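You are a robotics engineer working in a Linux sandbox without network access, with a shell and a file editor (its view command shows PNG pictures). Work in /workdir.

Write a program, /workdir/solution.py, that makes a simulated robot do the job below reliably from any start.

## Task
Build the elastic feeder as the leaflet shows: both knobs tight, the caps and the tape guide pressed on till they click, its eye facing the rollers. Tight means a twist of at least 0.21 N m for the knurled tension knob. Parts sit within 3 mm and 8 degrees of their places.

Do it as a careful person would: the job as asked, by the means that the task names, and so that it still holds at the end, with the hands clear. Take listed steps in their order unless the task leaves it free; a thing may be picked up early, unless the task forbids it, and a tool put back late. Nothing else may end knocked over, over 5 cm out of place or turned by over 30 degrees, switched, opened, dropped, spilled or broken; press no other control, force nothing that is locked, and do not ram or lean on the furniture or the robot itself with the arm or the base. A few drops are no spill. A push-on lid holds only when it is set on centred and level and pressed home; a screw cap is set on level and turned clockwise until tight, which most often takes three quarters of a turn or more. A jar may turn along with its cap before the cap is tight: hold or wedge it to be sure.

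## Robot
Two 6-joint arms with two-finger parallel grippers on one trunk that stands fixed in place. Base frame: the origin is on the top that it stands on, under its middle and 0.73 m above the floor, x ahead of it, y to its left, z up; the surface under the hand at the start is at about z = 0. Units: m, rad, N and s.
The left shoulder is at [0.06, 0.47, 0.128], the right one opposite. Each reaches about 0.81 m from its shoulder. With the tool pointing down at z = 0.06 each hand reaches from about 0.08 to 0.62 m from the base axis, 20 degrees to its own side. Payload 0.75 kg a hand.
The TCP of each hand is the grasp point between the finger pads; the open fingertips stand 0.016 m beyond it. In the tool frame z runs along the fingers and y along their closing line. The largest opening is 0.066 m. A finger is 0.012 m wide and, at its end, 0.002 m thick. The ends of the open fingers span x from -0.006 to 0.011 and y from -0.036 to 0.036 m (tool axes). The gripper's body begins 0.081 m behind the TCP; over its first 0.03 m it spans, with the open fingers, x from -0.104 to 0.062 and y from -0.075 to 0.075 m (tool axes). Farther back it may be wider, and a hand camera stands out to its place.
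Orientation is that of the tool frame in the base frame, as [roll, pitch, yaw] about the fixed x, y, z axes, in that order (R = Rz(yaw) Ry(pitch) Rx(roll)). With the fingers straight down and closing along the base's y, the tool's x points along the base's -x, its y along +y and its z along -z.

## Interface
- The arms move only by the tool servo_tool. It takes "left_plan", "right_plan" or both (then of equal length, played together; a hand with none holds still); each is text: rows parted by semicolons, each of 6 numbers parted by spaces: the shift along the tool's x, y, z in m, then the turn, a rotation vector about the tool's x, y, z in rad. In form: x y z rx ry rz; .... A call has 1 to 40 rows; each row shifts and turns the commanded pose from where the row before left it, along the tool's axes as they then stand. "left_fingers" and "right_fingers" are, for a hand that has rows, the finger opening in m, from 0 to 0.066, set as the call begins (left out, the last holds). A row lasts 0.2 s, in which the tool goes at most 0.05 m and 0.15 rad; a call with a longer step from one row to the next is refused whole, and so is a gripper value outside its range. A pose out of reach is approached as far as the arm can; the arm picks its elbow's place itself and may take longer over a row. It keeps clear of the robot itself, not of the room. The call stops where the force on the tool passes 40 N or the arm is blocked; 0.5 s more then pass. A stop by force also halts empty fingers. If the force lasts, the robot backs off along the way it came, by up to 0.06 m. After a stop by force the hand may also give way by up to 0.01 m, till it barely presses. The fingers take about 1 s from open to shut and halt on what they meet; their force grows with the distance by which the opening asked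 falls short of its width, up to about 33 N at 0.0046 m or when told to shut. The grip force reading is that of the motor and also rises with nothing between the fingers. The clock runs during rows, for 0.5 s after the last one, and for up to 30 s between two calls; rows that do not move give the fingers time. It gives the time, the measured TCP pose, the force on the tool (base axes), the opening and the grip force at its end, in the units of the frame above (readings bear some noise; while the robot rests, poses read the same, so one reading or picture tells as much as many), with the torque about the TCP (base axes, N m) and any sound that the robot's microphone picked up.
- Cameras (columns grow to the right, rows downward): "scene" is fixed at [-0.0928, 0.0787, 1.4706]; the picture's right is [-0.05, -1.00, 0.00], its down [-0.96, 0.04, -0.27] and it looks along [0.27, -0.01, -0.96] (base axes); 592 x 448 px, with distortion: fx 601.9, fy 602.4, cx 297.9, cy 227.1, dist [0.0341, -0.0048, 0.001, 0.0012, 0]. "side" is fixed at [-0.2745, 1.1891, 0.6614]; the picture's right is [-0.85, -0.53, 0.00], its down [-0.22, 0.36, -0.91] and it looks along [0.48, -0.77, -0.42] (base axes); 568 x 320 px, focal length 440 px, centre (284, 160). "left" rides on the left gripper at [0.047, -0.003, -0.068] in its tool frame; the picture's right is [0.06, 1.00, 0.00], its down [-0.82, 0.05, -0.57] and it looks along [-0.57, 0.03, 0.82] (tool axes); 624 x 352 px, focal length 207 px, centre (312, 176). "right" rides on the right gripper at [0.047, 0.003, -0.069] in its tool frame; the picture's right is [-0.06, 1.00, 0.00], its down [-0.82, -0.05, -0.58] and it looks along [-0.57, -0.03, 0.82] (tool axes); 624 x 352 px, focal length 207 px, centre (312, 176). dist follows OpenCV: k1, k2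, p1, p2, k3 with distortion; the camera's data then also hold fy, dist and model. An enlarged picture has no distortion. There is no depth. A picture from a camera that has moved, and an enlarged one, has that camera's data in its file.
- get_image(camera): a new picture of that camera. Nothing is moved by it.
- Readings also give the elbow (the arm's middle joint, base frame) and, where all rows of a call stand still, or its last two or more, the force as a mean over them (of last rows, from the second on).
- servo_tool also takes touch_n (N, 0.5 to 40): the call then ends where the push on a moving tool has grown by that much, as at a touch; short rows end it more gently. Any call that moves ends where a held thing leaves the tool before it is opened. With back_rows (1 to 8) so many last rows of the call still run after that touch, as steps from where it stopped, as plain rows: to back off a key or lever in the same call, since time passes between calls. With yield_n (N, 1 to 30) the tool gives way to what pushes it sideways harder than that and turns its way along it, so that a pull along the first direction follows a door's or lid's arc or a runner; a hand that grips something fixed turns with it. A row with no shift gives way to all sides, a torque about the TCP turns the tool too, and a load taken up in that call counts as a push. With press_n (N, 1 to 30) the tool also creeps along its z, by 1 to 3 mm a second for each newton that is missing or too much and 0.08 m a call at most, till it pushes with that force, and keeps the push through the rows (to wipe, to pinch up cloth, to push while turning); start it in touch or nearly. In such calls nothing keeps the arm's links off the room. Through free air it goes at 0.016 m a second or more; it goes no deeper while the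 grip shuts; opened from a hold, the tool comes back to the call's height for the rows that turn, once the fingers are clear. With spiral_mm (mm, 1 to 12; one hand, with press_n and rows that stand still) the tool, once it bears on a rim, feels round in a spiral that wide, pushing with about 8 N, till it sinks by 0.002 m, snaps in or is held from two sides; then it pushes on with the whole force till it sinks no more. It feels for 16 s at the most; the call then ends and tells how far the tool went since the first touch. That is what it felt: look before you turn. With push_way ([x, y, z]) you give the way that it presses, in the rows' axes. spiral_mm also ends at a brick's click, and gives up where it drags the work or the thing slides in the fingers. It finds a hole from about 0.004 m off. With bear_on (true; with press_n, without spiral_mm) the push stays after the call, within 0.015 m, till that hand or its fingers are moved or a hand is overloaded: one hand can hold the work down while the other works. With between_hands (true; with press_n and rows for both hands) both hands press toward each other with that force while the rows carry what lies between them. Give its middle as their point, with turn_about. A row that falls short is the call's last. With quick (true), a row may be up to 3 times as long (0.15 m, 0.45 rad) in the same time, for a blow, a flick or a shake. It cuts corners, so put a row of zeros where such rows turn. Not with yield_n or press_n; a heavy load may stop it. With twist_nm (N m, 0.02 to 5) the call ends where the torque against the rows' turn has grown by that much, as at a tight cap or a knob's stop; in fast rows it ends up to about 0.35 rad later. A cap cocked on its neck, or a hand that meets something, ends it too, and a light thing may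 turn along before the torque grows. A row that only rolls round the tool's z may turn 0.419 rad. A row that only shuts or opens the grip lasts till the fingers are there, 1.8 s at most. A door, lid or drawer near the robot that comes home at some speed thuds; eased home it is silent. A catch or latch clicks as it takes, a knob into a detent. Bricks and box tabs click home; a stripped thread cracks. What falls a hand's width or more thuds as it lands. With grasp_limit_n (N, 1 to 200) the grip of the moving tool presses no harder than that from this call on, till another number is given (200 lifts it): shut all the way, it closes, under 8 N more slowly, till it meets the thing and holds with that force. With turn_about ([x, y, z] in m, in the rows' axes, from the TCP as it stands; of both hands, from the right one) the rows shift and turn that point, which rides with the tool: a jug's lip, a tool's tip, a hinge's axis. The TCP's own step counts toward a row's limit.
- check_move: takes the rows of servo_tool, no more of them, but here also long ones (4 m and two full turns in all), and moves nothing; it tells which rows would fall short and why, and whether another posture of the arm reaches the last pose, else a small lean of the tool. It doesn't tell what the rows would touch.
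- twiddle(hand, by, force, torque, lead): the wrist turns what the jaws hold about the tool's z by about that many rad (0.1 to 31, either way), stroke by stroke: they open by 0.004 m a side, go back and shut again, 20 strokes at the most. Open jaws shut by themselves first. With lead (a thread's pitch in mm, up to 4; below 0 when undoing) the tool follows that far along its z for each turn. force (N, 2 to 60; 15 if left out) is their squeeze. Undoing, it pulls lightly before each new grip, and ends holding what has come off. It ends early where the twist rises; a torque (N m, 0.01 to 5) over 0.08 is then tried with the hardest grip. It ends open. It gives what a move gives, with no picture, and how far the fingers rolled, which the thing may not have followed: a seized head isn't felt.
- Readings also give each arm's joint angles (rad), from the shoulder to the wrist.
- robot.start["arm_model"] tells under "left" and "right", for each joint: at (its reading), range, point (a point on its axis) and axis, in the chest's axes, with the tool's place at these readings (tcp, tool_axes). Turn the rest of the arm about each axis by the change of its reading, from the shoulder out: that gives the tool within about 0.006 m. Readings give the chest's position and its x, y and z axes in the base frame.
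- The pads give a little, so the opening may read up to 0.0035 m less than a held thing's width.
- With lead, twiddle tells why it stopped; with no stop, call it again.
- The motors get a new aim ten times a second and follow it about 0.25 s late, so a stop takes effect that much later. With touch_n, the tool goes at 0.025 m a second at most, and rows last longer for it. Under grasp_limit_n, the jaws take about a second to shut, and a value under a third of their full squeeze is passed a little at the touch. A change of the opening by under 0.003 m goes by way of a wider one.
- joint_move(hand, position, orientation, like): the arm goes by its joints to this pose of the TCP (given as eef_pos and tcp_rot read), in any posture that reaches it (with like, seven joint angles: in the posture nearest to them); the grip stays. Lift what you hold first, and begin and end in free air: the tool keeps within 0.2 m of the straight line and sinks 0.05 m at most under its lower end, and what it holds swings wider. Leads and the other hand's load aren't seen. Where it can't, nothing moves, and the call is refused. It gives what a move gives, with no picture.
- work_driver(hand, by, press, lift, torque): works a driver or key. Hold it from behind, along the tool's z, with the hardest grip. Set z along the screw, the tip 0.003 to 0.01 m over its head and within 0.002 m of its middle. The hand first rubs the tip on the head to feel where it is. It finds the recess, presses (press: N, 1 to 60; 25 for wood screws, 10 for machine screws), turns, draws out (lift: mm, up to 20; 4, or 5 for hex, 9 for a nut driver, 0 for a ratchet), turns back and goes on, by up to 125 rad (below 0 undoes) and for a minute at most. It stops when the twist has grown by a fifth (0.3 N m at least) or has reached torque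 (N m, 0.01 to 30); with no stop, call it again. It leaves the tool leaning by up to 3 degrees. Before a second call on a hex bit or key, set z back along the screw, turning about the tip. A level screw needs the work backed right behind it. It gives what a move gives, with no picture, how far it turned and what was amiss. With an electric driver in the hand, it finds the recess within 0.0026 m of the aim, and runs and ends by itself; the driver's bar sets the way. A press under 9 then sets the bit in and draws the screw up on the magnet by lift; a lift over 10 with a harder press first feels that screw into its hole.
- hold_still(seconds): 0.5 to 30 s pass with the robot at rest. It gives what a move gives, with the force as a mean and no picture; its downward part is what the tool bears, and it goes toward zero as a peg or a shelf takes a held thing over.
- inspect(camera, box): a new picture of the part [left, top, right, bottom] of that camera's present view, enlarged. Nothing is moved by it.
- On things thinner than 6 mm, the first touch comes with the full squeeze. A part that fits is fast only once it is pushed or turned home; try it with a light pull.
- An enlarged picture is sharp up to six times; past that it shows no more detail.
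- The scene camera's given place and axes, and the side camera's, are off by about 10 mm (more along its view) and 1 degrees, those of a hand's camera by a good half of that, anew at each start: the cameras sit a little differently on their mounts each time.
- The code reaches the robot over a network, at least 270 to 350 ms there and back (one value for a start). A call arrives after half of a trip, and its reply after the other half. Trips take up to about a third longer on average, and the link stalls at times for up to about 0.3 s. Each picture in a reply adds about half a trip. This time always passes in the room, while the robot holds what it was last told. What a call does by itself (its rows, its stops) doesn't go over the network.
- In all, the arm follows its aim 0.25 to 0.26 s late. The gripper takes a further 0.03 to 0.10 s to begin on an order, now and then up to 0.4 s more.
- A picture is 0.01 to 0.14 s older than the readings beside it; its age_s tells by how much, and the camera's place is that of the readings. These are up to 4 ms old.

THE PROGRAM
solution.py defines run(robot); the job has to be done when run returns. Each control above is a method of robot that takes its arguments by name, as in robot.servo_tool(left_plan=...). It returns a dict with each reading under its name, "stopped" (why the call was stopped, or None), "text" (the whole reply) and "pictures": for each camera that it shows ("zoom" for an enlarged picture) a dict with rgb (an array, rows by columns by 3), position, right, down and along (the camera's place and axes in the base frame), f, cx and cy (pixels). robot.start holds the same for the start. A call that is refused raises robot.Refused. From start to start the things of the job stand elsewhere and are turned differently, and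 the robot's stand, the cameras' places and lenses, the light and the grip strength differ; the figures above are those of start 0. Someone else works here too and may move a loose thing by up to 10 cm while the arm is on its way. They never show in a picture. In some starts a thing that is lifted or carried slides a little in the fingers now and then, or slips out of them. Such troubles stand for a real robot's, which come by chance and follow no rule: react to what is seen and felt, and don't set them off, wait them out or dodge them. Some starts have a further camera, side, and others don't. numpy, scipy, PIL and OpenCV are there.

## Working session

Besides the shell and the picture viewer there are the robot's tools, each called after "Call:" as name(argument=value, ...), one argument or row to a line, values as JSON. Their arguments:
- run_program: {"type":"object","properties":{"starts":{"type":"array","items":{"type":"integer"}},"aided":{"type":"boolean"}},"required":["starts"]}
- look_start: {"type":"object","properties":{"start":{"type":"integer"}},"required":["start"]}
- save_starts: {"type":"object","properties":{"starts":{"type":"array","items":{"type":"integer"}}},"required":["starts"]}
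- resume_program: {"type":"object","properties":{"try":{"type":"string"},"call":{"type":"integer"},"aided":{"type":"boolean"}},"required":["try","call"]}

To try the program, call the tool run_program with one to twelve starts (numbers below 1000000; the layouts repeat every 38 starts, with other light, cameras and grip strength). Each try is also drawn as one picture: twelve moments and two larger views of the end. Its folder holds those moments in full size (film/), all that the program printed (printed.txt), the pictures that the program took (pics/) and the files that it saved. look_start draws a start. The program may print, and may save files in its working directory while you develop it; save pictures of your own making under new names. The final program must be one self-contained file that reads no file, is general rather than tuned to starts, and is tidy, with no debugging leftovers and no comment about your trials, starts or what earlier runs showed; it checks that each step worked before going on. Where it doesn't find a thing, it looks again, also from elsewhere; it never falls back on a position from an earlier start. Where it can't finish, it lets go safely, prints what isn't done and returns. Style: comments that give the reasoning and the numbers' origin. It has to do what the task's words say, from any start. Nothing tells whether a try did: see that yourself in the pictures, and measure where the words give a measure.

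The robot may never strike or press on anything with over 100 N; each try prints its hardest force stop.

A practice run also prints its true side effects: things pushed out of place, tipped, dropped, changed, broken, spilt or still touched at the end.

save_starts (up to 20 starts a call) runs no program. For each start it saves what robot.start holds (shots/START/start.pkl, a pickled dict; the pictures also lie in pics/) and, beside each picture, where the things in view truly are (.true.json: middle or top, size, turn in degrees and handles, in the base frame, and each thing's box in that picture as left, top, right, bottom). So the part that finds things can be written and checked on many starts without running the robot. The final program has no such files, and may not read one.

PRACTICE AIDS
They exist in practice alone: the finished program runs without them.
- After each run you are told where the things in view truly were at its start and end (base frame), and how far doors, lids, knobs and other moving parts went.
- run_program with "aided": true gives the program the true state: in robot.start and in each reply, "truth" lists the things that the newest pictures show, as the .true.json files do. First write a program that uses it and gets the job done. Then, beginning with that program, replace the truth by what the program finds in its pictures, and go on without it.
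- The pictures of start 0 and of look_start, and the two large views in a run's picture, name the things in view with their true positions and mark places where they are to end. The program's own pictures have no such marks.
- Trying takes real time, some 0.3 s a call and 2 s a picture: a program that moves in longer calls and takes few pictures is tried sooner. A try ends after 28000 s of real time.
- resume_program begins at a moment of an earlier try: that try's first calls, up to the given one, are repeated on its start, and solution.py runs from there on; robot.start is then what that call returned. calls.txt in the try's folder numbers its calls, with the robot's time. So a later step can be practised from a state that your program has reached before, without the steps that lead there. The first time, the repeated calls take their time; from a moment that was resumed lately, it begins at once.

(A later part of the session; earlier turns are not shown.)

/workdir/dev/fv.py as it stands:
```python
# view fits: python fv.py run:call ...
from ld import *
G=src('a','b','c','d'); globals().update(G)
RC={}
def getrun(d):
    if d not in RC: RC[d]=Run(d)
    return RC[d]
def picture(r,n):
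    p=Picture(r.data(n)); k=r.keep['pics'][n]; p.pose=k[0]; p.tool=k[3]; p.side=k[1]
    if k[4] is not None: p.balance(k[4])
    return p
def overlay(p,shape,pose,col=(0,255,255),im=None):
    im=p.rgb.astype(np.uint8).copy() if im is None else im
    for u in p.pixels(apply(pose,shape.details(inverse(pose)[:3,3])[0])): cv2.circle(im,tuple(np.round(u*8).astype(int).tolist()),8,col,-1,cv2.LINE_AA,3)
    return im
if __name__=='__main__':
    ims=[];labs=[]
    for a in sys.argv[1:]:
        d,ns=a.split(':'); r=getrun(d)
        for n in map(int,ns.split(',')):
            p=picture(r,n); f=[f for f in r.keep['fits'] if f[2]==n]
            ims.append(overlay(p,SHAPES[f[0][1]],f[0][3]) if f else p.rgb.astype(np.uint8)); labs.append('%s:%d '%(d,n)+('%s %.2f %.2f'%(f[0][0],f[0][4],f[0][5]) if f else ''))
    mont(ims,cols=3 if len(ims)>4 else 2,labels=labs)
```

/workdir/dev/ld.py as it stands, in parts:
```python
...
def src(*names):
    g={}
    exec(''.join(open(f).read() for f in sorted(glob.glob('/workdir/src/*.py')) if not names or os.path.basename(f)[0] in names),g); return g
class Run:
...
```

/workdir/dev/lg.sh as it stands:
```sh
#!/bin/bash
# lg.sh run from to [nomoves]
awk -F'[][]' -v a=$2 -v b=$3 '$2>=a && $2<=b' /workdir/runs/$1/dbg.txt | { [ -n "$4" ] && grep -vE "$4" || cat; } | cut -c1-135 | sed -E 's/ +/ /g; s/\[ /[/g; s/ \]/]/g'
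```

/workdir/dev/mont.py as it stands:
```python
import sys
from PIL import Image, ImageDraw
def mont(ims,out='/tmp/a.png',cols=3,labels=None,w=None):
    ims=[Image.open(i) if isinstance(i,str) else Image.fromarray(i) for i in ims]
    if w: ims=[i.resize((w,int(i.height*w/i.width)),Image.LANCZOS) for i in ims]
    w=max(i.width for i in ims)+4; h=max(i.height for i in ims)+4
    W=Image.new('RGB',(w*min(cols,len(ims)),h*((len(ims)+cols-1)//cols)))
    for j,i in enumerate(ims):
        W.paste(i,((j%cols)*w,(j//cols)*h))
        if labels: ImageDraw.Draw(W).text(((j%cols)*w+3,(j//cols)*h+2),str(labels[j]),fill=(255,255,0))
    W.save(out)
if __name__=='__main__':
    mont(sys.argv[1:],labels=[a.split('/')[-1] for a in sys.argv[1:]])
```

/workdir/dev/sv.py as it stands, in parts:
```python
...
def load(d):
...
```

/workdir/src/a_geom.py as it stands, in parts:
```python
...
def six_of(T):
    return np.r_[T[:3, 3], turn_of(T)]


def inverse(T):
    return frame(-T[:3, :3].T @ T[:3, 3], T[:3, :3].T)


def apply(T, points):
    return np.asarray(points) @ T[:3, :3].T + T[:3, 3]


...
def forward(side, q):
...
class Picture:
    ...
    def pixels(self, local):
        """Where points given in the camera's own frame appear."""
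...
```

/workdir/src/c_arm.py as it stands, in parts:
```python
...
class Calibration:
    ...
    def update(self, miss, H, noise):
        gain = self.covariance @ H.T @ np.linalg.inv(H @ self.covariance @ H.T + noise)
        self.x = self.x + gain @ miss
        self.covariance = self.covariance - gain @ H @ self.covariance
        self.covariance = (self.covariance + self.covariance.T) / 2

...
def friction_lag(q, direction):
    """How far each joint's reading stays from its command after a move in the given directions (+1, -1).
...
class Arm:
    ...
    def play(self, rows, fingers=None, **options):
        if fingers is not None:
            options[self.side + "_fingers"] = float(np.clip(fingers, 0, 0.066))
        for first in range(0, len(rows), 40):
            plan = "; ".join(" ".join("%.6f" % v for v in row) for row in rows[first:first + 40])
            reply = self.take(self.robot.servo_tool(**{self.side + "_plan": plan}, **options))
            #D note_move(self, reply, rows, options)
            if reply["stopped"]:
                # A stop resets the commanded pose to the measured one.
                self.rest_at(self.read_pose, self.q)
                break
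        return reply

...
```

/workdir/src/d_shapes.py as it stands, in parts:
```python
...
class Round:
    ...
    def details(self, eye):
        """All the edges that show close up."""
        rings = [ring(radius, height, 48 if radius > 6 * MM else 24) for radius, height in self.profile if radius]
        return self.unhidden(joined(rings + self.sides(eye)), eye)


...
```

```bash
cd /workdir/dev && python - <<'E'
from ld import *
for d in sorted(glob.glob('/workdir/runs/014_*')):
    L=pickle.load(open(d+'/log.pkl','rb'))
    print(d[-11:],[(i+1,c[0][:5],c[2].get('heard')) for i,c in enumerate(L['calls']) if isinstance(c[2],dict) and c[2].get('heard')])
L=pickle.load(open('/workdir/runs/014_start1/log.pkl','rb'))
print(L['calls'][280][2]['text'][-500:]); print(list(L['calls'][281][2].keys()), L['calls'][281][2]['text'][:300])
E
for s in 0 4 17; do grep -E 'pressed (cap|guide)|on pin (cap|guide)' ../runs/014_start$s/dbg.txt | tr '\n' ';'; echo; done
```

```text
/014_start0 [(207, 'servo', 'snap'), (250, 'servo', 'snap'), (290, 'servo', 'snap')]
/014_start1 [(330, 'servo', 'pop')]
014_start17 [(242, 'servo', 'snap'), (309, 'servo', 'pop'), (313, 'servo', 'snap'), (316, 'servo', 'pop'), (319, 'servo', 'snap'), (391, 'servo', 'snap'), (976, 'servo', 'thud')]
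/014_start4 [(271, 'servo', 'snap'), (333, 'servo', 'snap'), (419, 'servo', 'snap'), (773, 'servo', 'thud')]
eef_pos: [0.2476, 0.0218, 0.07]
right_tcp_rot: [3.101, 0.029, -1.952]
right_force: [-0.6, -1.8, 6.9]
right_mean force: [-0.8, -2.56, 5.48]
right_torque: [-0.14, 0.02, 0.04]
right_grip_width: 0.0147
right_finger_force: 33.0
right_joint angles: [1.19, 0.641, 0.0, 1.143, 0.042, 1.328, -0.01]
right_elbow: [0.144, -0.26, 0.3333]
right joints allow a turn about the tool's z of: [2.967, -2.967]
chest position: [-0.0001, 0.0, 0.1281]
chest axes: [[1.0, 0.0, 0.0001], [0.0, 1.0, 0.0], [-0.0001, 0.0, 1.0]]
['stopped', 'text', '4.49 times; it has an f, cx and cy of its own', 'pictures'] 4.49 times; it has an f, cx and cy of its own
[207] pressed cap height 0.2 snap;[210] on pin cap [-0.6  0.2 -0.5] 0.79;[250] pressed cap height 0.1 snap;[254] on pin cap [-0.3  0.5 -0.6] 0.77;[290] pressed guide height -1.3 snap;[293] on pin guide [-0.   0.3 -0.3] 0.61;
[271] pressed cap height 0.4 snap;[275] on pin cap [-0.3 -0.  -0.7] 0.79;[335] pressed cap height -0.2 snap;[338] on pin cap [0.4 0.1 0. ] 0.79;[412] pressed guide height 0.8 ;[416] on pin guide [ 0.6 -0.5  0.9] 0.62;[419] pressed guide height -1.1 snap;[422] on pin guide [ 0.3 -1.3  2.2] 0.64;
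[242] pressed cap height -0.3 snap;[245] on pin cap [-0.5  0.3 -1. ] 0.8;[293] pressed cap height -1.4 ;[297] on pin cap [-0.2  0.   0.2] 0.73;[308] pressed cap height -3.1 ;[312] on pin cap [-0.  -0.3  0. ] 0.78;[315] pressed cap height -2.8 popsnap;[318] on pin cap [-0.4  0.  -0.3] 0.75;[384] pressed guide height 0.7 ;[387] on pin guide [ 0.1 -0.2  2. ] 0.61;[391] pressed guide height 0.4 snap;[394] on pin guide [ 0.2  0.  -0.2] 0.64;
```

```bash
cd /workdir && dev/lg.sh 014_start17 278 320 'base (left|right)'; echo; dev/lg.sh 014_start17 232 246 'base (left|right)'; cd dev; python - <<'E'
from ld import *
L=pickle.load(open('/workdir/runs/014_start17/log.pkl','rb'))
print([l for l in L['calls'][241][2]['text'].split('\n') if 'snap' in l], [l for l in L['calls'][308][2]['text'].split('\n') if 'pop' in l])
import collections
print(collections.Counter(k for c in L['calls'] if isinstance(c[2],dict) for k in c[2] if not k.startswith(('left','right'))).most_common(20))
E
```

```text
[278] offset [1.02 -0.27] miss 1.06 over entry 0.3 [-0.9 -1.3 0.1]
[279] . r 4 [349. -76. 77.] err [-0.4 -0.5 -4.4] F [3. 3. 3.] w 14.8 
[280] . r 2 [349. -76. 76.] err [-0.4 -0.5 -5.1] F [2. 3. 2.] w 14.8 
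[281] . r 2 [349. -76. 76.] err [-0.3 -0.5 -5.2] F [1. 2. 1.] w 14.8 
[282] . r 6 [350. -76. 70.] err [0.3 0.1 0.6] F [-0. 1. 8.] w 14.8 
[283] load cap [2.1 -0.3 17.6] moved [-0.3 0.2 -0.4] [0.3 0.6 -0.1] 0.71
[284] offset [-0.22 0.13] miss 0.25 over entry -8.5 [0.4 0.8 0.2]
[285] . r 4 [350. -76. 69.] err [-0. 0.4 1.9] F [-2. -2. 2.] w 14.8 
[286] . r 4 [350. -76. 69.] err [0.1 0.5 3.8] F [-1. -3. 15.] w 14.8 
[287] . r 3 [350. -76. 69.] err [0.1 0.5 5.7] F [-2. -4. 17.] w 14.8 
[288] . r 4 [350. -76. 69.] err [0.1 0.6 7.7] F [-3. -4. 18.] w 14.8 
[289] . r 4 [350. -76. 69.] err [0.1 0.5 9.6] F [-2. -3. 20.] w 14.8 
[290] . r 3 [350. -76. 69.] err [0. 0.5 11.5] F [-3. -4. 20.] w 14.8 
[291] . r 3 [350. -75. 68.] err [0.3 0.9 12.7] F [-3. -4. 20.] w 14.1 
[292] . r 4 [350. -75. 68.] err [0.3 0.9 14.6] F [-4. -6. 24.] w 14.1 
[293] . r 3 [350. -75. 68.] err [0.3 1. 16.6] F [-5. -7. 27.] w 14.1 
[293] pressed cap height -1.4 
[294] . r 2 [350. -75. 68.] err [0.4 1. 0.1] F [2. 1. 0.] w 14.1 
[295] . r 5 [346. -74. 68.] err [-3.7 2.1 0.1] F [-1. 0. 6.] w 23.7 
[297] on pin cap [-0.2 0. 0.2] 0.73
[298] . r 4 [349. -76. 69.] err [-0.2 -0.3 -2.4] F [1. 1. 1.] w 23.8 
[299] . r 5 [349. -77. 68.] err [-0.5 -0.4 -3.1] F [-0. -1. 1.] w 13.9 
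[300] . r 4 [349. -77. 68.] err [-0.5 -0.4 -1.] F [-1. -1. 10.] w 13.9 
[301] . r 4 [349. -77. 68.] err [-0.5 -0.4 1.] F [-0. -1. 13.] w 13.9 
[302] . r 3 [349. -77. 68.] err [-0.4 -0.4 3.] F [-2. -2. 15.] w 13.9 
[303] . r 4 [349. -77. 68.] err [-0.4 -0.4 5.] F [-2. -3. 17.] w 13.9 
[304] . r 3 [349. -77. 68.] err [-0.5 -0.4 7.] F [-2. -3. 19.] w 13.9 
[305] . r 4 [349. -77. 68.] err [-0.5 -0.4 9.] F [-2. -3. 19.] w 13.9 
[306] . r 4 [349. -77. 68.] err [-0.6 -0.4 10.9] F [-3. -4. 22.] w 13.9 
[307] . r 4 [349. -77. 68.] err [-0.6 -0.4 12.9] F [-4. -4. 22.] w 13.9 
[308] . r 4 [349. -77. 68.] err [-0.7 -0.4 14.9] F [-4. -4. 24.] w 13.9 
[308] pressed cap height -3.1 
[309] . r 2 [348. -77. 68.] err [-1.1 -0.7 0.1] F [0. 2. 3.] w 13.9 pop
[310] . r 5 [349. -79. 68.] err [-0. -2.9 0.2] F [0. -1. 4.] w 23.6 
[312] on pin cap [-0. -0.3 0.] 0.78
[313] . r 4 [348. -79. 69.] err [-1.5 -3. -1.6] F [1. 2. 1.] w 23.8 snap
[314] . r 2 [349. -77. 68.] err [-0.7 -1. -2.8] F [-2. -2. 4.] w 23.8 
[315] . r 5 [348. -77. 68.] err [-0.8 -0.6 -2.8] F [-1. -2. 4.] w 14.1 
[315] pressed cap height -2.8 popsnap
[316] . r 5 [348. -76. 68.] err [-1.6 -0.1 -3.1] F [-1. -2. 4.] w 24.1 pop
[318] on pin cap [-0.4 0. -0.3] 0.75
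[319] . r 2 [349. -75. 96.] err [-0.4 0.8 -2.1] F [-0. 0. -2.] w 24.1 snap
[319] DONE the cap on the back pin
[319] == the guide on the end pin right cost 2.2 direct [0.543 -0.318] tilt 0.00
[320] . r 22 [543. -323. 88.] err [-2.1 -3.7 -2.5] F [-4. -2. -1.] w 34.2 

[232] load cap [0.1 -0.3 18.5] moved [-0. -0. -0.2] [-0.4 -0.3 0.] 0.74
[233] offset [1.07 -0.42] miss 1.15 over entry 1.8 [-0.6 -0.1 0.1]
[234] . r 5 [265. -90. 84.] err [-0.3 -1. 0.4] F [1. 1. 1.] w 14.7 
[235] . r 2 [265. -89. 83.] err [-1.1 -0.7 -0.2] F [0. 0. 0.] w 14.7 
[236] . r 2 [266. -88. 82.] err [-0.2 0.6 -1.] F [0. 1. 1.] w 14.7 
[237] load cap [0. -0.1 18.3] moved [-0.2 -0. 0.2] [0.1 1. -0.] 0.73
[238] offset [-0.46 -0.2] miss 0.50 over entry 3.3 [0.4 1.4 0.]
[239] . r 6 [266. -88. 71.] err [-0.3 0.8 0.1] F [-0. -1. 4.] w 14.7 
[240] load cap [0.2 -0.3 18.3] moved [0.3 0. 0.] [0.1 -1. 0.] 0.77
[241] offset [-0.4 0.24] miss 0.47 over entry -7.8 [0.6 0.4 0.1]
[242] . r 4 [265. -89. 70.] err [-0.5 0.2 1.7] F [0. 0. 2.] w 14.7 snap
[242] pressed cap height -0.3 snap
[243] . r 5 [266. -88. 70.] err [-0.3 0.8 1.8] F [1. 2. -0.] w 23.9 
[245] on pin cap [-0.5 0.3 -1.] 0.8
[246] . r 2 [266. -89. 95.] err [0.1 0.1 -0.8] F [-0. -0. -0.] w 23.9 
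[246] DONE the cap on the front pin
[246] == the cap on the back pin right cost 2.0 direct [0.529 -0.433] tilt 0.00
['heard: snap'] ['heard: pop']
[('stopped', 1060), ('text', 1060), ('pictures', 1060), ('time', 634), ('chest position', 634), ('chest axes', 634), ('stops so far', 410), ('taken', 203), ('4.00 times; it has an f, cx and cy of its own', 14), ('3.74 times; it has an f, cx and cy of its own', 11), ('1.79 times; it has an f, cx and cy of its own', 10), ('3.90 times; it has an f, cx and cy of its own', 9), ('3.96 times; it has an f, cx and cy of its own', 8), ('2.31 times; it has an f, cx and cy of its own', 8), ('3.97 times; it has an f, cx and cy of its own', 8), ('3.20 times; it has an f, cx and cy of its own', 7), ('heard', 7), ('3.91 times; it has an f, cx and cy of its own', 7), ('3.79 times; it has an f, cx and cy of its own', 7), ('3.95 times; it has an f, cx and cy of its own', 7)]
```

```bash
cd /workdir && dev/lg.sh 014_start17 372 395 'base (left|right)'; echo; dev/lg.sh 014_start4 400 423 'base (left|right)'; echo; dev/lg.sh 014_start0 284 294 'base (left|right)'
```

```text
[372] load guide [0.2 -0. 16.] moved [0.1 0.1 0.2] [1.5 0.7 -0.] 0.55
[373] offset [-0.21 -0.08] miss 0.22 over entry 2.4 [1.6 1.2 -0.2]
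[374] . r 6 [314. -139. 34.] err [-0.4 0.4 -0.5] F [1. -0. 2.] w 15.7 
[375] load guide [-0. -0.1 16.6] moved [-0. 0.3 -0.6] [-1.1 -0.9 0.] 0.58
[376] offset [-0.49 0.1] miss 0.50 over entry -9.2 [0.5 0.2 -1.3]
[377] . r 6 [314. -139. 30.] err [-0.1 0.3 2.4] F [-2. -3. 17.] w 15.8 
[378] . r 4 [314. -139. 30.] err [-0. 0.4 4.4] F [-3. -4. 19.] w 15.8 
[379] . r 4 [314. -139. 30.] err [-0.1 0.3 6.5] F [-4. -5. 21.] w 15.8 
[380] . r 3 [314. -139. 30.] err [-0.1 0.4 8.4] F [-5. -7. 24.] w 15.8 
[381] . r 4 [314. -139. 30.] err [-0. 0.4 10.4] F [-7. -9. 28.] w 15.8 
[382] . r 3 [314. -139. 30.] err [-0.1 0.4 12.4] F [-8. -10. 30.] w 15.8 
[383] . r 3 [314. -139. 30.] err [-0.1 0.3 14.4] F [-9. -12. 34.] w 15.8 
[384] . r 3 [314. -139. 30.] err [0. 0.2 16.6] F [-9. -14. 37.] w 15.7 stopped in row 3 (right hand): the force on the tool p
[384] pressed guide height 0.7 
[385] . r 5 [313. -139. 30.] err [-0.4 0.3 0.3] F [-1. -1. 0.] w 25.7 
[387] on pin guide [0.1 -0.2 2.] 0.61
[388] . r 4 [319. -138. 46.] err [3.3 0.6 9.3] F [1. -0. 1.] w 25.7 
[389] . r 2 [315. -137. 37.] err [-0.5 1.5 0.6] F [0. 0. 1.] w 25.7 
[390] . r 5 [316. -137. 36.] err [0.2 0.9 -0.8] F [1. -2. 3.] w 15.6 
[391] . r 4 [316. -138. 35.] err [0.4 0.5 2.4] F [-2. -5. 15.] w 15.6 snap
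[391] pressed guide height 0.4 snap
[392] . r 5 [316. -138. 35.] err [0.3 0.1 2.4] F [0. -0. -0.] w 25.9 
[394] on pin guide [0.2 0. -0.2] 0.64
[395] . r 4 [313. -136. 84.] err [-2.5 2.1 -3.1] F [0. -1. -2.] w 25.9 
[395] DONE the guide on the end pin
[395] == the pad on the outer spindle left cost 0.5 direct [0.31 0.427] tilt 0.00

[400] . r 2 [238. -55. 50.] err [-0.6 -0.2 -0.3] F [0. 0. 1.] w 15.8 
[401] . r 6 [239. -55. 39.] err [-0.3 0.2 0.7] F [1. 2. 2.] w 15.8 
[402] load guide [2.9 0.8 19.4] moved [-0.1 0.1 0.4] [1. 0.4 0.] 0.56
[403] offset [0.02 -0.12] miss 0.12 over entry -7.7 [1.1 0.8 -0.4]
[404] . r 6 [239. -55. 33.] err [-0.1 -0.1 2.7] F [-1. -3. 4.] w 15.8 
[405] . r 4 [239. -55. 33.] err [0. -0.1 4.7] F [-1. -0. 13.] w 15.8 
[406] . r 3 [240. -55. 33.] err [0.1 -0.1 6.6] F [-3. -4. 19.] w 15.8 
[407] . r 4 [240. -55. 33.] err [0.1 -0.1 8.6] F [-3. -4. 20.] w 15.8 
[408] . r 3 [240. -55. 33.] err [0.3 0.2 10.7] F [-3. -6. 22.] w 15.8 
[409] . r 4 [240. -55. 33.] err [0.3 0.2 12.7] F [-4. -7. 25.] w 15.8 
[410] . r 4 [240. -55. 33.] err [0.3 0.2 14.7] F [-5. -9. 28.] w 15.8 
[411] . r 4 [240. -55. 33.] err [0.3 0.2 16.7] F [-7. -11. 32.] w 15.9 
[412] . r 3 [240. -55. 33.] err [0.3 0.1 18.8] F [-7. -12. 35.] w 15.9 
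[412] pressed guide height 0.8 
[413] . r 2 [239. -55. 33.] err [-0.1 -0.4 0.] F [-0. 0. 3.] w 15.8 
[414] . r 5 [238. -56. 33.] err [-1.3 -1.1 -0.] F [-1. -1. 3.] w 25.5 
[416] on pin guide [0.6 -0.5 0.9] 0.62
[417] . r 4 [241. -52. 45.] err [2. 2.1 10.1] F [1. -0. 2.] w 25.9 
[418] . r 2 [238. -55. 35.] err [-0.9 -0.3 -0.5] F [-0. -0. 1.] w 25.9 
[419] . r 5 [238. -56. 33.] err [-0.9 -1. -2.] F [0. -2. 5.] w 16.0 snap
[419] pressed guide height -1.1 snap
[420] . r 5 [238. -56. 33.] err [-0.8 -1.2 -1.9] F [-0. -0. -0.] w 25.7 
[422] on pin guide [0.3 -1.3 2.2] 0.64
[423] . r 4 [237. -55. 88.] err [-1.4 -0.2 -1.6] F [0. -0. -2.] w 25.7 
[423] DONE the guide on the end pin
[423] == the pad on the outer spindle left cost 0.5 direct [0.347 0.177] tilt 0.00

[284] offset [0.57 -0.6] miss 0.83 over entry 5.0 [2.4 -0.3 -0.2]
[285] . r 2 [318. -82. 50.] err [-1.2 -0.2 0.2] F [-0. -1. 1.] w 15.7 
[286] . r 6 [319. -81. 39.] err [-0.6 0.2 1.7] F [0. 0. 2.] w 15.7 
[287] load guide [1.4 -0.7 20.8] moved [0.1 0.5 -1.4] [-0.8 -1.3 0.] 0.58
[288] offset [-0.22 0.76] miss 0.79 over entry -7.8 [1.7 -1.5 4.2]
[289] . r 5 [319. -82. 34.] err [0.2 0.6 2.4] F [3. 2. 1.] w 15.7 
[290] . r 3 [318. -82. 33.] err [-0. 0.2 2.7] F [-1. -2. 10.] w 15.7 snap
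[290] pressed guide height -1.3 snap
[291] . r 5 [318. -83. 29.] err [-0.5 -0.6 -0.9] F [-1. -2. 1.] w 25.5 
[293] on pin guide [-0. 0.3 -0.3] 0.61
[294] . r 4 [318. -84. 83.] err [-0.7 -1.2 -1.2] F [-0. -1. -1.] w 25.5 
[294] DONE the guide on the end pin
[294] == the pad on the outer spindle left cost 0.5 direct [0.332 0.403] tilt 0.00
```

```bash
cd /workdir/dev && python - <<'E'
from ld import *
for d in ('014_start4','014_start17'):
    r=Run(d); print(d,[(f[0][0],f[1][:2],f[2]) for f in r.keep['fits'] if f[1] in('guide',) or f[1]=='knob' and f[2]<r.keep['steps'][-1][0]+60])
E
python fv.py 014_start4:402,416,422 014_start17:375,387,394
```

```text
014_start4 [('t', 'gu', 343), ('t', 'gu', 346), ('h', 'gu', 350), ('h', 'gu', 352), ('h', 'gu', 356), ('h', 'gu', 360), ('h', 'gu', 365), ('h', 'gu', 369), ('h', 'gu', 374), ('h', 'gu', 377), ('h', 'gu', 382), ('h', 'gu', 387), ('h', 'gu', 391), ('h', 'gu', 396), ('h', 'gu', 402), ('p', 'gu', 416), ('p', 'gu', 422), ('t', 'kn', 734), ('t', 'kn', 737), ('h', 'kn', 741), ('h', 'kn', 742), ('h', 'kn', 744), ('h', 'kn', 745), ('h', 'kn', 750), ('h', 'kn', 751), ('h', 'kn', 755), ('h', 'kn', 756), ('h', 'kn', 761), ('h', 'kn', 762), ('h', 'kn', 765), ('h', 'kn', 766), ('h', 'kn', 769), ('h', 'kn', 770), ('p', 'kn', 775)]
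014_start17 [('t', 'gu', 322), ('t', 'gu', 326), ('t', 'gu', 329), ('h', 'gu', 333), ('h', 'gu', 335), ('h', 'gu', 340), ('h', 'gu', 345), ('h', 'gu', 350), ('h', 'gu', 355), ('h', 'gu', 361), ('h', 'gu', 364), ('h', 'gu', 368), ('h', 'gu', 372), ('h', 'gu', 375), ('p', 'gu', 387), ('p', 'gu', 394), ('t', 'kn', 839), ('t', 'kn', 842), ('h', 'kn', 846), ('h', 'kn', 848), ('h', 'kn', 853), ('h', 'kn', 858), ('h', 'kn', 862), ('h', 'kn', 867), ('h', 'kn', 871), ('h', 'kn', 874), ('h', 'kn', 879), ('h', 'kn', 884), ('h', 'kn', 888), ('h', 'kn', 892)]
```

View /tmp/a.png

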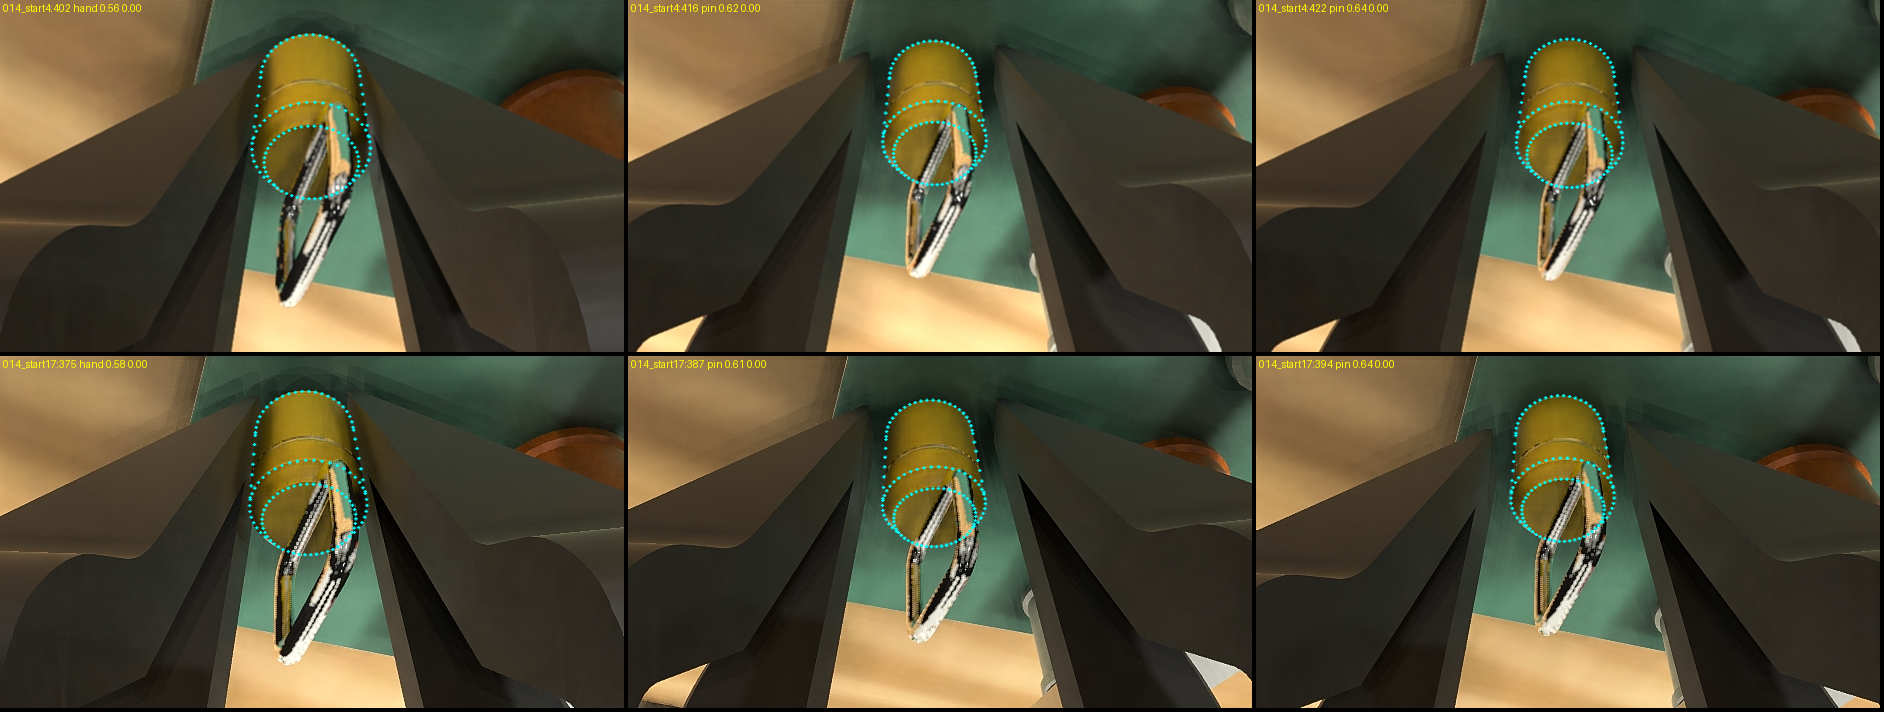

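```bash
cd /workdir/dev && python - <<'E'
from fv import *
ims=[];labs=[]
for d,ns in (('014_start4',(737,741,761,769,775,346)),('014_start17',(842,846,888))):
    r=getrun(d)
    for n in ns:
        p=picture(r,n); f=[f for f in r.keep['fits'] if f[2]==n][0]
        im=np.clip(255*(p.rgb/255)**0.6,0,255).astype(np.uint8)
        for u in p.pixels(apply(f[3],SHAPES[f[1]].details(inverse(f[3])[:3,3])[0]))[::3]: cv2.circle(im,tuple(np.round(u*8).astype(int).tolist()),6,(0,255,255),-1,cv2.LINE_AA,3)
        ims.append(im); labs.append('%s:%d %s %.2f'%(d,n,f[0],f[4]))
mont(ims,labels=labs)
E
cd ..; dev/lg.sh 014_start4 737 778 'base (left|right)'
```

```text
[737] measure knob [0.1 0.1] yaw 0 z 1.5 0.4
[738] . r 5 [462. -146. 30.] err [2.7 2.8 10.4] F [1. 0. 1.] w 45.6 
[739] . r 2 [461. -147. 25.] err [2.3 1.9 4.8] F [-5. -5. 15.] w 45.1 
[740] . r 5 [464. -150. 25.] err [5.1 -0.6 4.7] F [1. -3. 10.] w 28.9 
[741] load knob [6.9 1.3 22.4] moved [0.9 3.9 1.7] [1.6 1.8 0.] 0.39
[742] load knob [10. 1.8 18.] moved [4.8 1. 4.1] [-1.2 0.2 0.] 0.37
[743] . r 25 [182. 149. 153.] err [1.5 -2.3 6.9] F [-0. -6. -1.] w 28.8 
[744] load knob [7.2 0.9 21.9] moved [0.7 0.1 0.3] [-1.5 -1.5 -0.] 0.37
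[745] load knob [0.5 0.4 30.9] moved [-7.7 5.6 -4.9] [2.4 2.8 -0.] 0.43
[746] offset [-3.66 5.42] miss 6.54 over entry 19.3 [3.1 2.9 -0.1]
[747] . r 3 [180. 144. 154.] err [1.2 -1.1 17.] F [2. 7. 2.] w 28.8 
[748] . r 2 [181. 145. 137.] err [1.7 -0.7 -0.8] F [1. 7. 1.] w 28.8 
[749] . r 2 [179. 144. 133.] err [0.1 -1.6 -4.] F [1. 7. 1.] w 28.8 
[750] load knob [0.5 0.2 31.2] moved [0. 0.2 -0.2] [-0.3 -1.2 0.] 0.36
[751] load knob [1.5 0.3 29.2] moved [1.5 -0.7 1.2] [-0.2 -0.7 0.] 0.39
[752] offset [1.84 0.25] miss 1.85 over entry 0.3 [0.2 -0.2 -0.]
[753] . r 5 [180. 144. 152.] err [1.9 -0.8 14.5] F [2. 7. 1.] w 28.8 
[754] . r 2 [179. 144. 138.] err [0.1 -0.4 0.2] F [1. 8. 2.] w 28.8 
[755] load knob [0.1 0.4 32.2] moved [-0.8 0.3 -0.7] [-1. -0.5 0.] 0.36
[756] load knob [-0.4 0.3 32.] moved [-1. 0.5 -0.4] [0.3 1.7 -0.] 0.39
[757] offset [-0.36 1.15] miss 1.21 over entry 3.9 [0.8 3. 0.2]
[758] . r 5 [180. 143. 151.] err [2. -0.9 13.3] F [2. 8. 2.] w 28.8 
[759] . r 2 [178. 144. 139.] err [-0.4 0.1 0.5] F [2. 8. 1.] w 28.8 
[760] . r 2 [177. 144. 137.] err [-0.8 -0.6 -1.1] F [1. 8. 1.] w 28.8 
[761] load knob [-0.1 0.3 31.9] moved [0.2 -0.1 -0.] [-0.3 -1.5 0.] 0.36
[762] load knob [0.7 0.6 31.2] moved [1. -0.9 0.4] [-1.6 -2.1 0.] 0.37
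[763] offset [1.1 -0.55] miss 1.23 over entry 3.6 [0.1 -0.4 0.2]
[764] . r 2 [178. 144. 139.] err [-0.3 -0.1 1.1] F [1. 4. 0.] w 28.8 
[765] load knob [-0.4 0.1 32.5] moved [-0.3 0.4 -0.3] [0.9 0.6 -0.] 0.37
[766] load knob [0.1 0.3 31.7] moved [0.3 -0.1 0.1] [-0.3 -0.5 0.1] 0.39
[767] offset [-0.06 0.28] miss 0.29 over entry 4.8 [1.1 0.5 -0.3]
[768] . r 6 [177. 145. 131.] err [-1. 0.4 4.7] F [1. 6. 1.] w 28.8 
[769] load knob [0.3 -0.1 31.5] moved [1. -0.3 0.6] [-0. -0.9 0.1] 0.36
[770] load knob [1.7 0.4 29.7] moved [2.5 -1.8 1.8] [-2.6 -2.7 0.1] 0.38
[771] offset [0.54 -0.64] miss 0.84 over entry -2.8 [1.1 -0.3 0.2]
[771] pressed knob height 7.7 
[772] . r 2 [176. 145. 129.] err [-2. 0.2 -1.6] F [1. 8. 2.] w 28.8 
[773] . r 5 [176. 145. 130.] err [-2. 0.1 -1.1] F [1. 4. -0.] w 37.7 thud
[775] on pin knob [0.7 -0.9 2.1] 0.14
[776] . r 2 [176. 145. 150.] err [-2. 0.6 -6.] F [-2. -7. -2.] w 37.7 
[777] . r 43 [340. -493. 300.] err [10.2 6.6 0.4] F [4. -1. 2.] w 37.7 
[778] . r 43 [330. -505. 303.] err [-0.3 -4.6 3.] F [3. 0. 2.] w 37.7 
```

View /tmp/a.png

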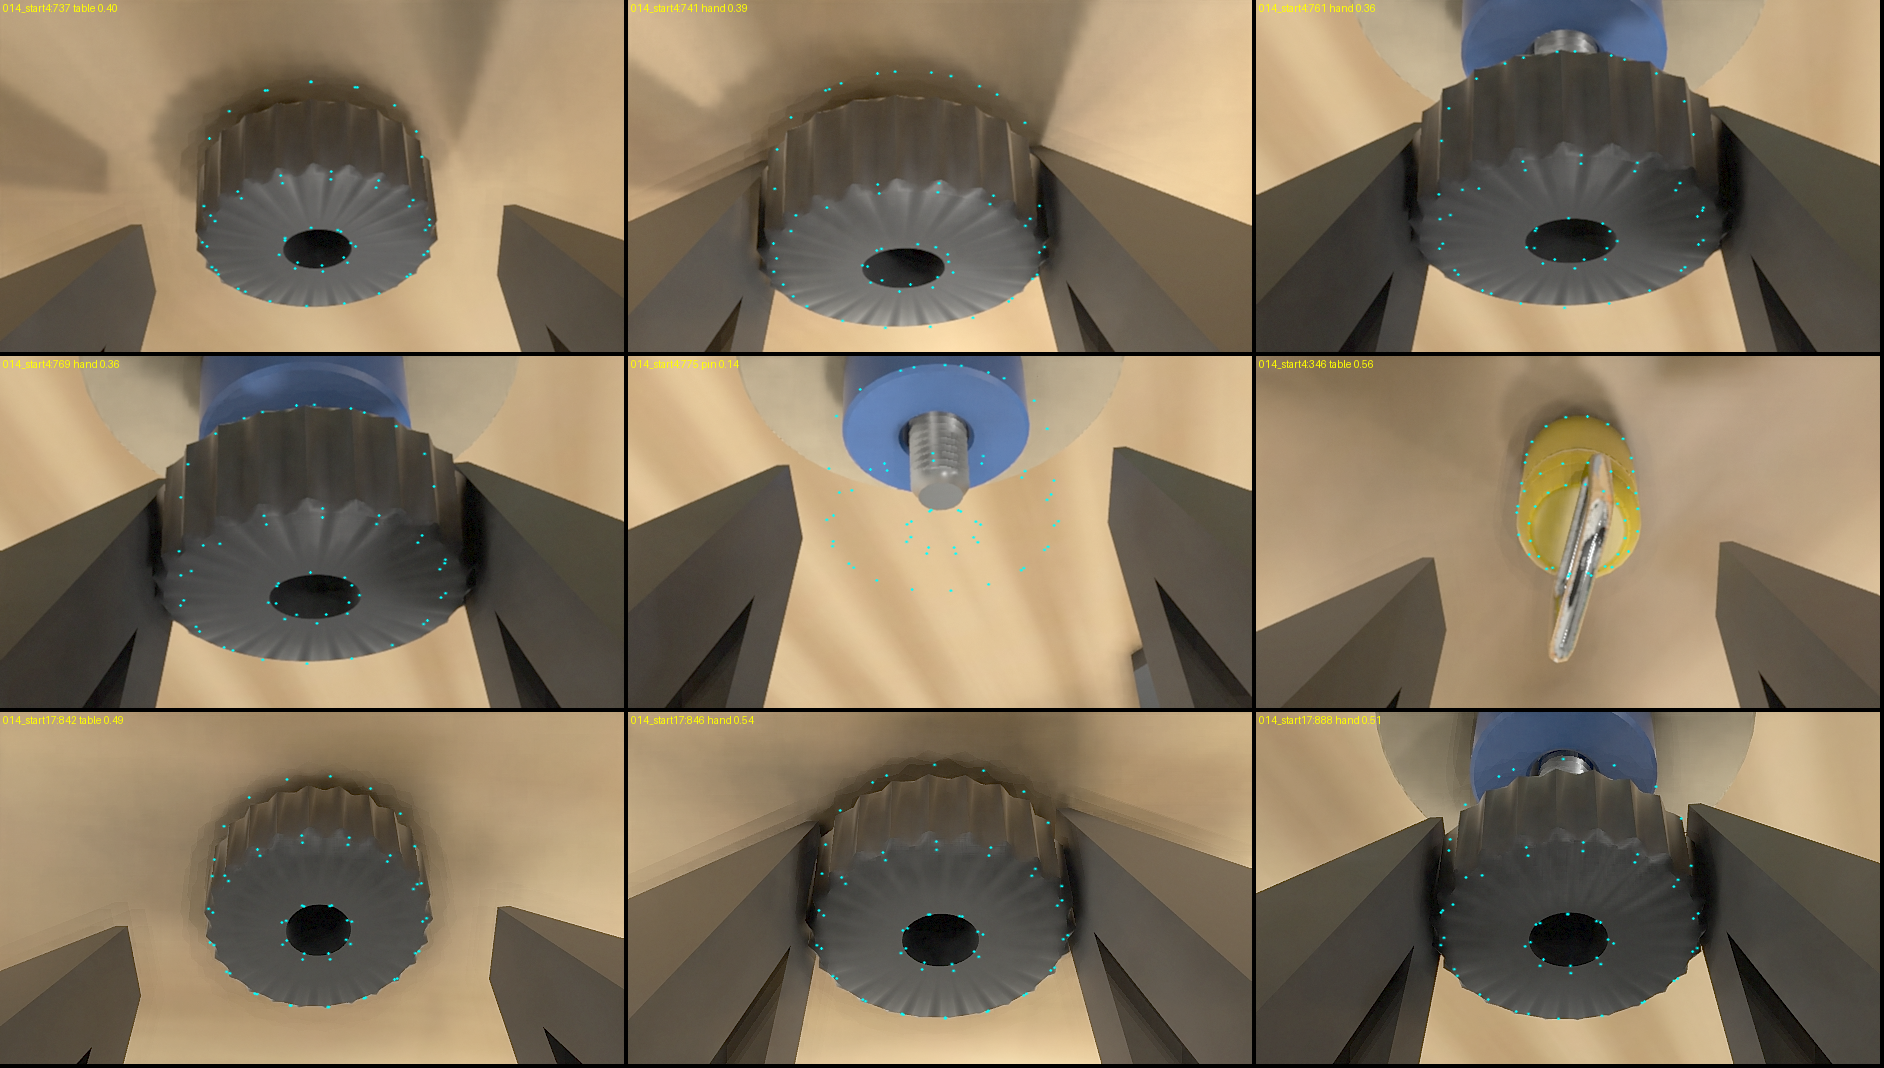

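```bash
cd /workdir/dev && cat > jl.py <<'E'
# joint lags: python jl.py run from to
from ld import *
G=src('a','b','c'); globals().update(G)
L=pickle.load(open('/workdir/runs/%s/log.pkl'%sys.argv[1],'rb')); a,b=int(sys.argv[2]),int(sys.argv[3]); t0=None
for n,s,aim,q,trim,d in L['keep']['moves']:
    r=L['calls'][n-1][2]
    if a<=n<=b:
        g=aim+trim; print(n,s[0],'dt %.1f'%(r['time']-t0),'q',q.round(2),'q-goal',((q-g)*1e3).round().astype(int),'lagmodel',(friction_lag(g,d)*1e3).round().astype(int),'trim',(trim*1e3).round().astype(int))
    t0=r['time']
E
python jl.py 014_start4 735 740; python jl.py 014_start4 743 760;  python jl.py 014_start4 414 418; python - <<'E'
import pickle
L=pickle.load(open('/workdir/runs/014_start4/log.pkl','rb'))
for n in (747,753): print(L['calls'][n-1][1]); print(L['calls'][n-1][2]['text'][:200])
E
```

```text
735 r dt 3.7 q [ 0.57  0.44  1.68  0.48  0.66 -0.96] q-goal [ -4 -14 -10  23   8 -21] lagmodel [-2  5  0 -2  2  4] trim [0 0 0 0 0 0]
736 r dt 1.3 q [ 0.57  0.46  1.69  0.47  0.66 -0.95] q-goal [ -4 -16  -8  19   8 -16] lagmodel [-2  5  0  2  2 -4] trim [ 0 20 10 -4 -8  6]
738 r dt 2.6 q [ 0.57  0.47  1.69  0.5   0.63 -0.99] q-goal [ -3 -13 -11  14  11 -17] lagmodel [-2  5  0 -2  2  4] trim [0 0 0 0 0 0]
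739 r dt 1.3 q [ 0.57  0.48  1.7   0.5   0.61 -0.97] q-goal [ -1 -25 -13  13   7  -7] lagmodel [-2  5  0  2  2 -4] trim [ 0 20  7 -3 -6  9]
740 r dt 2.5 q [ 0.57  0.48  1.7   0.5   0.61 -0.98] q-goal [ -7 -24 -13  13   1 -12] lagmodel [-2  5  0  2  2 -4] trim [ 0 20  7 -3 -6  9]
743 r dt 9.2 q [ 1.39  0.73  0.8  -0.03  1.14  0.06] q-goal [  0 -18  12 -11  -2   0] lagmodel [-2  5  0  2  2 -4] trim [0 0 0 0 0 0]
747 r dt 5.8 q [ 1.38  0.75  0.74 -0.01  1.23  0.05] q-goal [  0 -26  -2  -7   4   1] lagmodel [ 2 51  0 -2  2  4] trim [0 0 0 0 0 0]
748 r dt 1.3 q [ 1.38  0.75  0.8  -0.01  1.17  0.05] q-goal [ -1 -25  -4 -14   7   0] lagmodel [ 2 51  0 -2  2  4] trim [  0  -3  64   8 -61  -1]
749 r dt 1.3 q [ 1.38  0.75  0.81 -0.    1.16  0.05] q-goal [ -1 -27  10 -16  -1   2] lagmodel [ 2 51  0 -2 -2  4] trim [  0  -3  64  17 -60  -2]
753 r dt 7.4 q [ 1.38  0.73  0.8  -0.01  1.17  0.05] q-goal [ -1 -26   5  -8  -4   2] lagmodel [ 2 51  0 -2  2  4] trim [0 0 0 0 0 0]
754 r dt 1.3 q [1.38 0.73 0.85 0.01 1.12 0.04] q-goal [ -2 -26   3  -4  -2  -4] lagmodel [ 2 51  0 -2  2  4] trim [  0  -1  51  11 -49  -4]
758 r dt 7.2 q [ 1.39  0.76  0.72 -0.02  1.25  0.06] q-goal [ -1 -17  -8  -9   9   2] lagmodel [-2 51  0  2  2 -4] trim [0 0 0 0 0 0]
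759 r dt 1.3 q [ 1.39  0.76  0.78 -0.01  1.2   0.05] q-goal [  0 -19  -7  -9   7   0] lagmodel [-2 51  0 -2  2  4] trim [  0  -4  52  11 -48  -2]
760 r dt 1.3 q [ 1.39  0.76  0.78 -0.01  1.19  0.05] q-goal [  0 -21  -1  -7   2  -2] lagmodel [-2 51  0  2  2 -4] trim [  0  -4  55   9 -48   0]
414 r dt 2.1 q [ 1.17  0.44  1.65 -0.02  1.    0.5 ] q-goal [  0 -23   0  -6  -3   6] lagmodel [ 2  5  0  2  2 -4] trim [ 0 15 13 10 -9 -7]
417 r dt 3.0 q [ 1.18  0.42  1.63 -0.05  1.01  0.52] q-goal [  1 -22   0  -8  -4   6] lagmodel [-2  5  0  2  2 -4] trim [0 0 0 0 0 0]
418 r dt 1.4 q [ 1.18  0.43  1.65 -0.04  0.99  0.51] q-goal [  2 -25   6  -8  -7   2] lagmodel [-2  5  0 -2  2  4] trim [  0  16  11   6 -14  -4]
{'right_plan': '0.002200 -0.002555 -0.005901 -0.009665 0.053636 0.001708; -0.004699 0.000223 -0.016177 -0.001860 -0.037578 -0.000165; 0.000000 0.000000 0.000000 0.000000 0.000000 0.000000'}
time: 1213.3
left_eef_pos: [0.3317, 0.5042, 0.2967]
left_tcp_rot: [3.114, -0.016, -3.105]
left_force: [0.8, -0.3, 1.2]
left_torque: [0.01, 0.01, -0.01]
left_grip_width: 0.0335
left_finger_force: 0.1
l
{'right_plan': '-0.012083 -0.002749 -0.023224 0.015465 -0.024023 0.002147; 0.001765 0.000779 -0.000212 -0.006330 -0.001235 0.002841; 0.001673 -0.000106 0.003633 -0.000034 0.000006 -0.007492; 0.001674 -0.000093 0.003633 -0.000031 0.000005 -0.000089; 0.000000 0.000000 0.000000 0.000000 0.000000 0.000000'}
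time: 1223.3
left_eef_pos: [0.3317, 0.5042, 0.2972]
left_tcp_rot: [3.114, -0.014, -3.105]
left_force: [0.3, 0.1, 0.1]
left_torque: [0.01, -0.04, 0.01]
left_grip_width: 0.0335
left_finger_force: 0.1
le
```

```bash
cd /workdir/dev && cat > jl2.py <<'E'
from ld import *
G=src('a','b','c'); globals().update(G)
for d in sys.argv[1:]:
  L=pickle.load(open('/workdir/runs/%s/log.pkl'%d,'rb'))
  print(d,'stops',[i+1 for i,c in enumerate(L['calls']) if isinstance(c[2],dict) and c[2]['stopped']], set(l[:60] for c in L['calls'] if isinstance(c[2],dict) and c[0]=='servo_tool' for l in c[2]['text'].split('\n') if not l.startswith(('left_','right_','time','chest','left joints','right joints','stops so'))))
  for side in ('left','right'):
    M=[(n,aim+trim,q,dr) for n,s,aim,q,trim,dr in L['keep']['moves'] if s==side]
    for k in range(0,len(M),60):
        B=M[k:k+60]; S=np.array([six_of(inverse(forward(side,g))@forward(side,q)) for n,g,q,dr in B])
        R=np.array([q-g for n,g,q,dr in B])
        print(' ',side[0],B[0][0],B[-1][0],'q-goal med',(np.median(R,0)*1e3).round().astype(int),'iqr',(np.subtract(*np.percentile(R,[75,25],axis=0))*1e3).round().astype(int),'tool',(np.median(S,0)*1e3).round(1))
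E
python jl2.py 014_start0 014_start1 014_start4 014_start17
```

```text
014_start0 stops [917] {'left hand out of reach, approached as far as the arm can: ro', 'stopped in row 1 (right hand): the held thing left the tool;', 'heard: snap', 'right hand out of reach, approached as far as the arm can: r'}
  l 3 453 q-goal med [ 1 -4 -6  0  6  1] iqr [3 6 5 4 6 6] tool [-0.8 -0.1 -3.4  0.3 -3.1  0.5]
  l 454 562 q-goal med [ -3 -42 -77   2  96   1] iqr [ 4 24 22  5 11  7] tool [ -4.1  -2.  -40.4  -0.9 -22.4   5.7]
  l 564 670 q-goal med [ -4 -44 -71   5  90  -1] iqr [ 3 20 22 15 12 41] tool [ -4.5  -0.5 -38.6  -4.3 -20.9   4.6]
  l 673 1122 q-goal med [   0  -13 -107   -2   96   -1] iqr [13 42 40 29 12  9] tool [ -2.6  -0.9 -38.7   1.  -22.8   2.7]
  r 4 129 q-goal med [ 0 -1 -2 -2  0  1] iqr [3 7 6 4 6 5] tool [-0.4 -0.3 -0.9  2.4 -2.5  1. ]
  r 132 235 q-goal med [-1  3 -3 -1  1 -1] iqr [2 7 6 3 6 4] tool [-0.8 -0.9  0.6  1.6 -0.8  0.3]
  r 236 377 q-goal med [-2  3 -4 -1  0 -2] iqr [2 5 7 3 6 4] tool [-0.9 -0.7  0.3  0.7 -0.8 -0.4]
  r 380 804 q-goal med [-1  0 -3  0  3 -2] iqr [2 9 7 5 5 4] tool [-0.1 -0.3 -0.6  0.4 -0.4 -1.9]
  r 805 927 q-goal med [-2  0 -7 -1  4 -3] iqr [ 3 11 10  4  7  5] tool [-0.3 -1.4 -1.2  1.6  0.8 -4.9]
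  r 929 1040 q-goal med [ -2   2 -14 -12   8  11] iqr [  5 227  78  16 379 149] tool [-2.2 -2.9 -1.   9.7  3.5 -2.5]
  r 1042 1123 q-goal med [ -59   39 -488   87  374    0] iqr [149 167 194 127  79 143] tool [   9.2    8.3 -123.6  -55.7  -96.   -60.4]
014_start1 stops [] {'heard: pop'}
  l 3 331 q-goal med [ 0  3  4  1 -4  1] iqr [ 2 11 10  3  5  5] tool [ 0.2 -0.2  2.2 -0.7  1.4  2.9]
  r 4 133 q-goal med [ 0 -1  3  2  5  0] iqr [ 3  5 11  4  6  5] tool [ 1.7  0.1  0.2 -0.9  5.4  1. ]
  r 134 278 q-goal med [ 0 -2  9  4  1  0] iqr [3 4 9 3 7 4] tool [ 1.9 -0.1  1.2 -0.4  5.9  0. ]
  r 279 332 q-goal med [-1 -8  2  3  9 -1] iqr [ 4 17  8  4 17  7] tool [ 2.4  0.4 -2.7 -3.4  1.7 -0.5]
014_start4 stops [90, 93, 852] {'heard: thud', 'stopped in row 5 (right hand): the force on the tool passed ', 'stopped in row 4 (left hand): the held thing left the tool; ', 'heard: snap', 'stopped in row 2 (right hand): the force on the tool passed ', 'right hand out of reach, approached as far as the arm can: r'}
  l 3 178 q-goal med [-2  0  7 -3 -5  5] iqr [ 5  8  5 14  6  7] tool [ 1.8 -1.5  2.5  2.   5.2  5. ]
  l 179 461 q-goal med [  1   5   2 -14  -3   9] iqr [4 6 9 3 7 7] tool [ 0.4 -2.1  3.  12.5  5.9  3.2]
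  l 463 574 q-goal med [  5   7   0 -13  -4  12] iqr [4 8 7 6 6 5] tool [-0.4 -0.6  3.9 12.6  4.2  3.1]
  l 575 682 q-goal med [  7   8   1 -15  -7  15] iqr [4 8 6 4 6 9] tool [-1.1 -0.2  3.6 14.4  3.6  4.4]
  l 685 817 q-goal med [  9   8   3 -16  -9  15] iqr [4 3 6 4 5 6] tool [  0.3  -0.3   3.7 -13.1   5.    2.7]
  l 819 854 q-goal med [  9   8   3 -19 -10  17] iqr [3 4 5 4 5 6] tool [  1.1   0.    3.7 -17.5   6.    3. ]
  r 4 215 q-goal med [ -1 -18  -3  -4   0   2] iqr [ 5  8 10  7  8  8] tool [ -1.9   0.   -8.9  -0.2 -16.1   2.1]
  r 216 386 q-goal med [ -2 -20  -2  -6   2   1] iqr [2 5 8 7 5 7] tool [ -1.8  -0.7 -10.   -5.1 -20.    0.3]
  r 389 855 q-goal med [ -1 -23  -4  -5   2   0] iqr [ 3  8 12  5 10  6] tool [ -4.9  -0.1 -10.9  -5.3 -23.1  -1.7]
014_start17 stops [384, 461, 597] {'heard: thud', 'heard: pop', 'stopped in row 8 (left hand): the force on the tool passed i', 'heard: snap', 'stopped in row 3 (right hand): the force on the tool passed ', 'stopped in row 8 (left hand): the held thing left the tool; '}
  l 3 482 q-goal med [-5 -5  7 -2  1 -1] iqr [ 7 17 14  5  8  7] tool [ 1.7 -2.3  0.1  1.   1.5  1.5]
  l 484 590 q-goal med [  0 -29  -7  -1   6   1] iqr [5 6 7 4 8 4] tool [ -1.2   0.5 -16.    0.5 -31.8  -2. ]
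  l 591 693 q-goal med [ -1 -18   6  10  -1  -3] iqr [ 6 10 11  6  7  7] tool [ 1.3  1.3 -4.6 -9.  -9.6 -0.8]
  l 696 801 q-goal med [ -4 -14   5  11   1  -7] iqr [ 7 14  5  4  6  5] tool [  1.1   0.4  -4.6 -11.3  -5.7  -0.5]
  l 804 1029 q-goal med [ -5 -10   2  11   1  -5] iqr [3 8 7 4 7 4] tool [ 0.3  0.7 -4.6 10.6  2.   1.2]
  l 1030 1058 q-goal med [ -5 -11   4   9   0  -8] iqr [ 4  6 10  4  7  9] tool [-0.4  0.8 -3.7 12.3  2.7  1.4]
  r 4 131 q-goal med [ 0  0  2  2 -2  1] iqr [3 5 7 4 7 6] tool [ 0.3  0.5  0.7 -1.8  0.1  1.2]
  r 133 236 q-goal med [-1 -3  8  3 -4 -2] iqr [2 5 7 3 5 4] tool [ 1.4 -0.5  1.  -1.6  2.   0.9]
  r 239 328 q-goal med [ 0 -6 10  0 -6 -1] iqr [ 2 10 13  2 11  4] tool [1.2 0.1 1.4 0.3 1.2 0.9]
  r 330 866 q-goal med [-1 -5  5 -2 -2  1] iqr [ 5 11 18  5 13  6] tool [ 0.2 -0.9 -2.   0.1 -2.1  2.3]
  r 869 970 q-goal med [  4  -7 -21  -5   9   1] iqr [ 3 10 19  4 11  5] tool [ -5.1   0.8  -8.9   3.9 -19.5  -1. ]
  r 971 1059 q-goal med [  3 -14  -5 -10   1   3] iqr [ 6 23 10 13 10  4] tool [ -3.3   0.1  -9.2   7.6 -20.2  -1.2]
```

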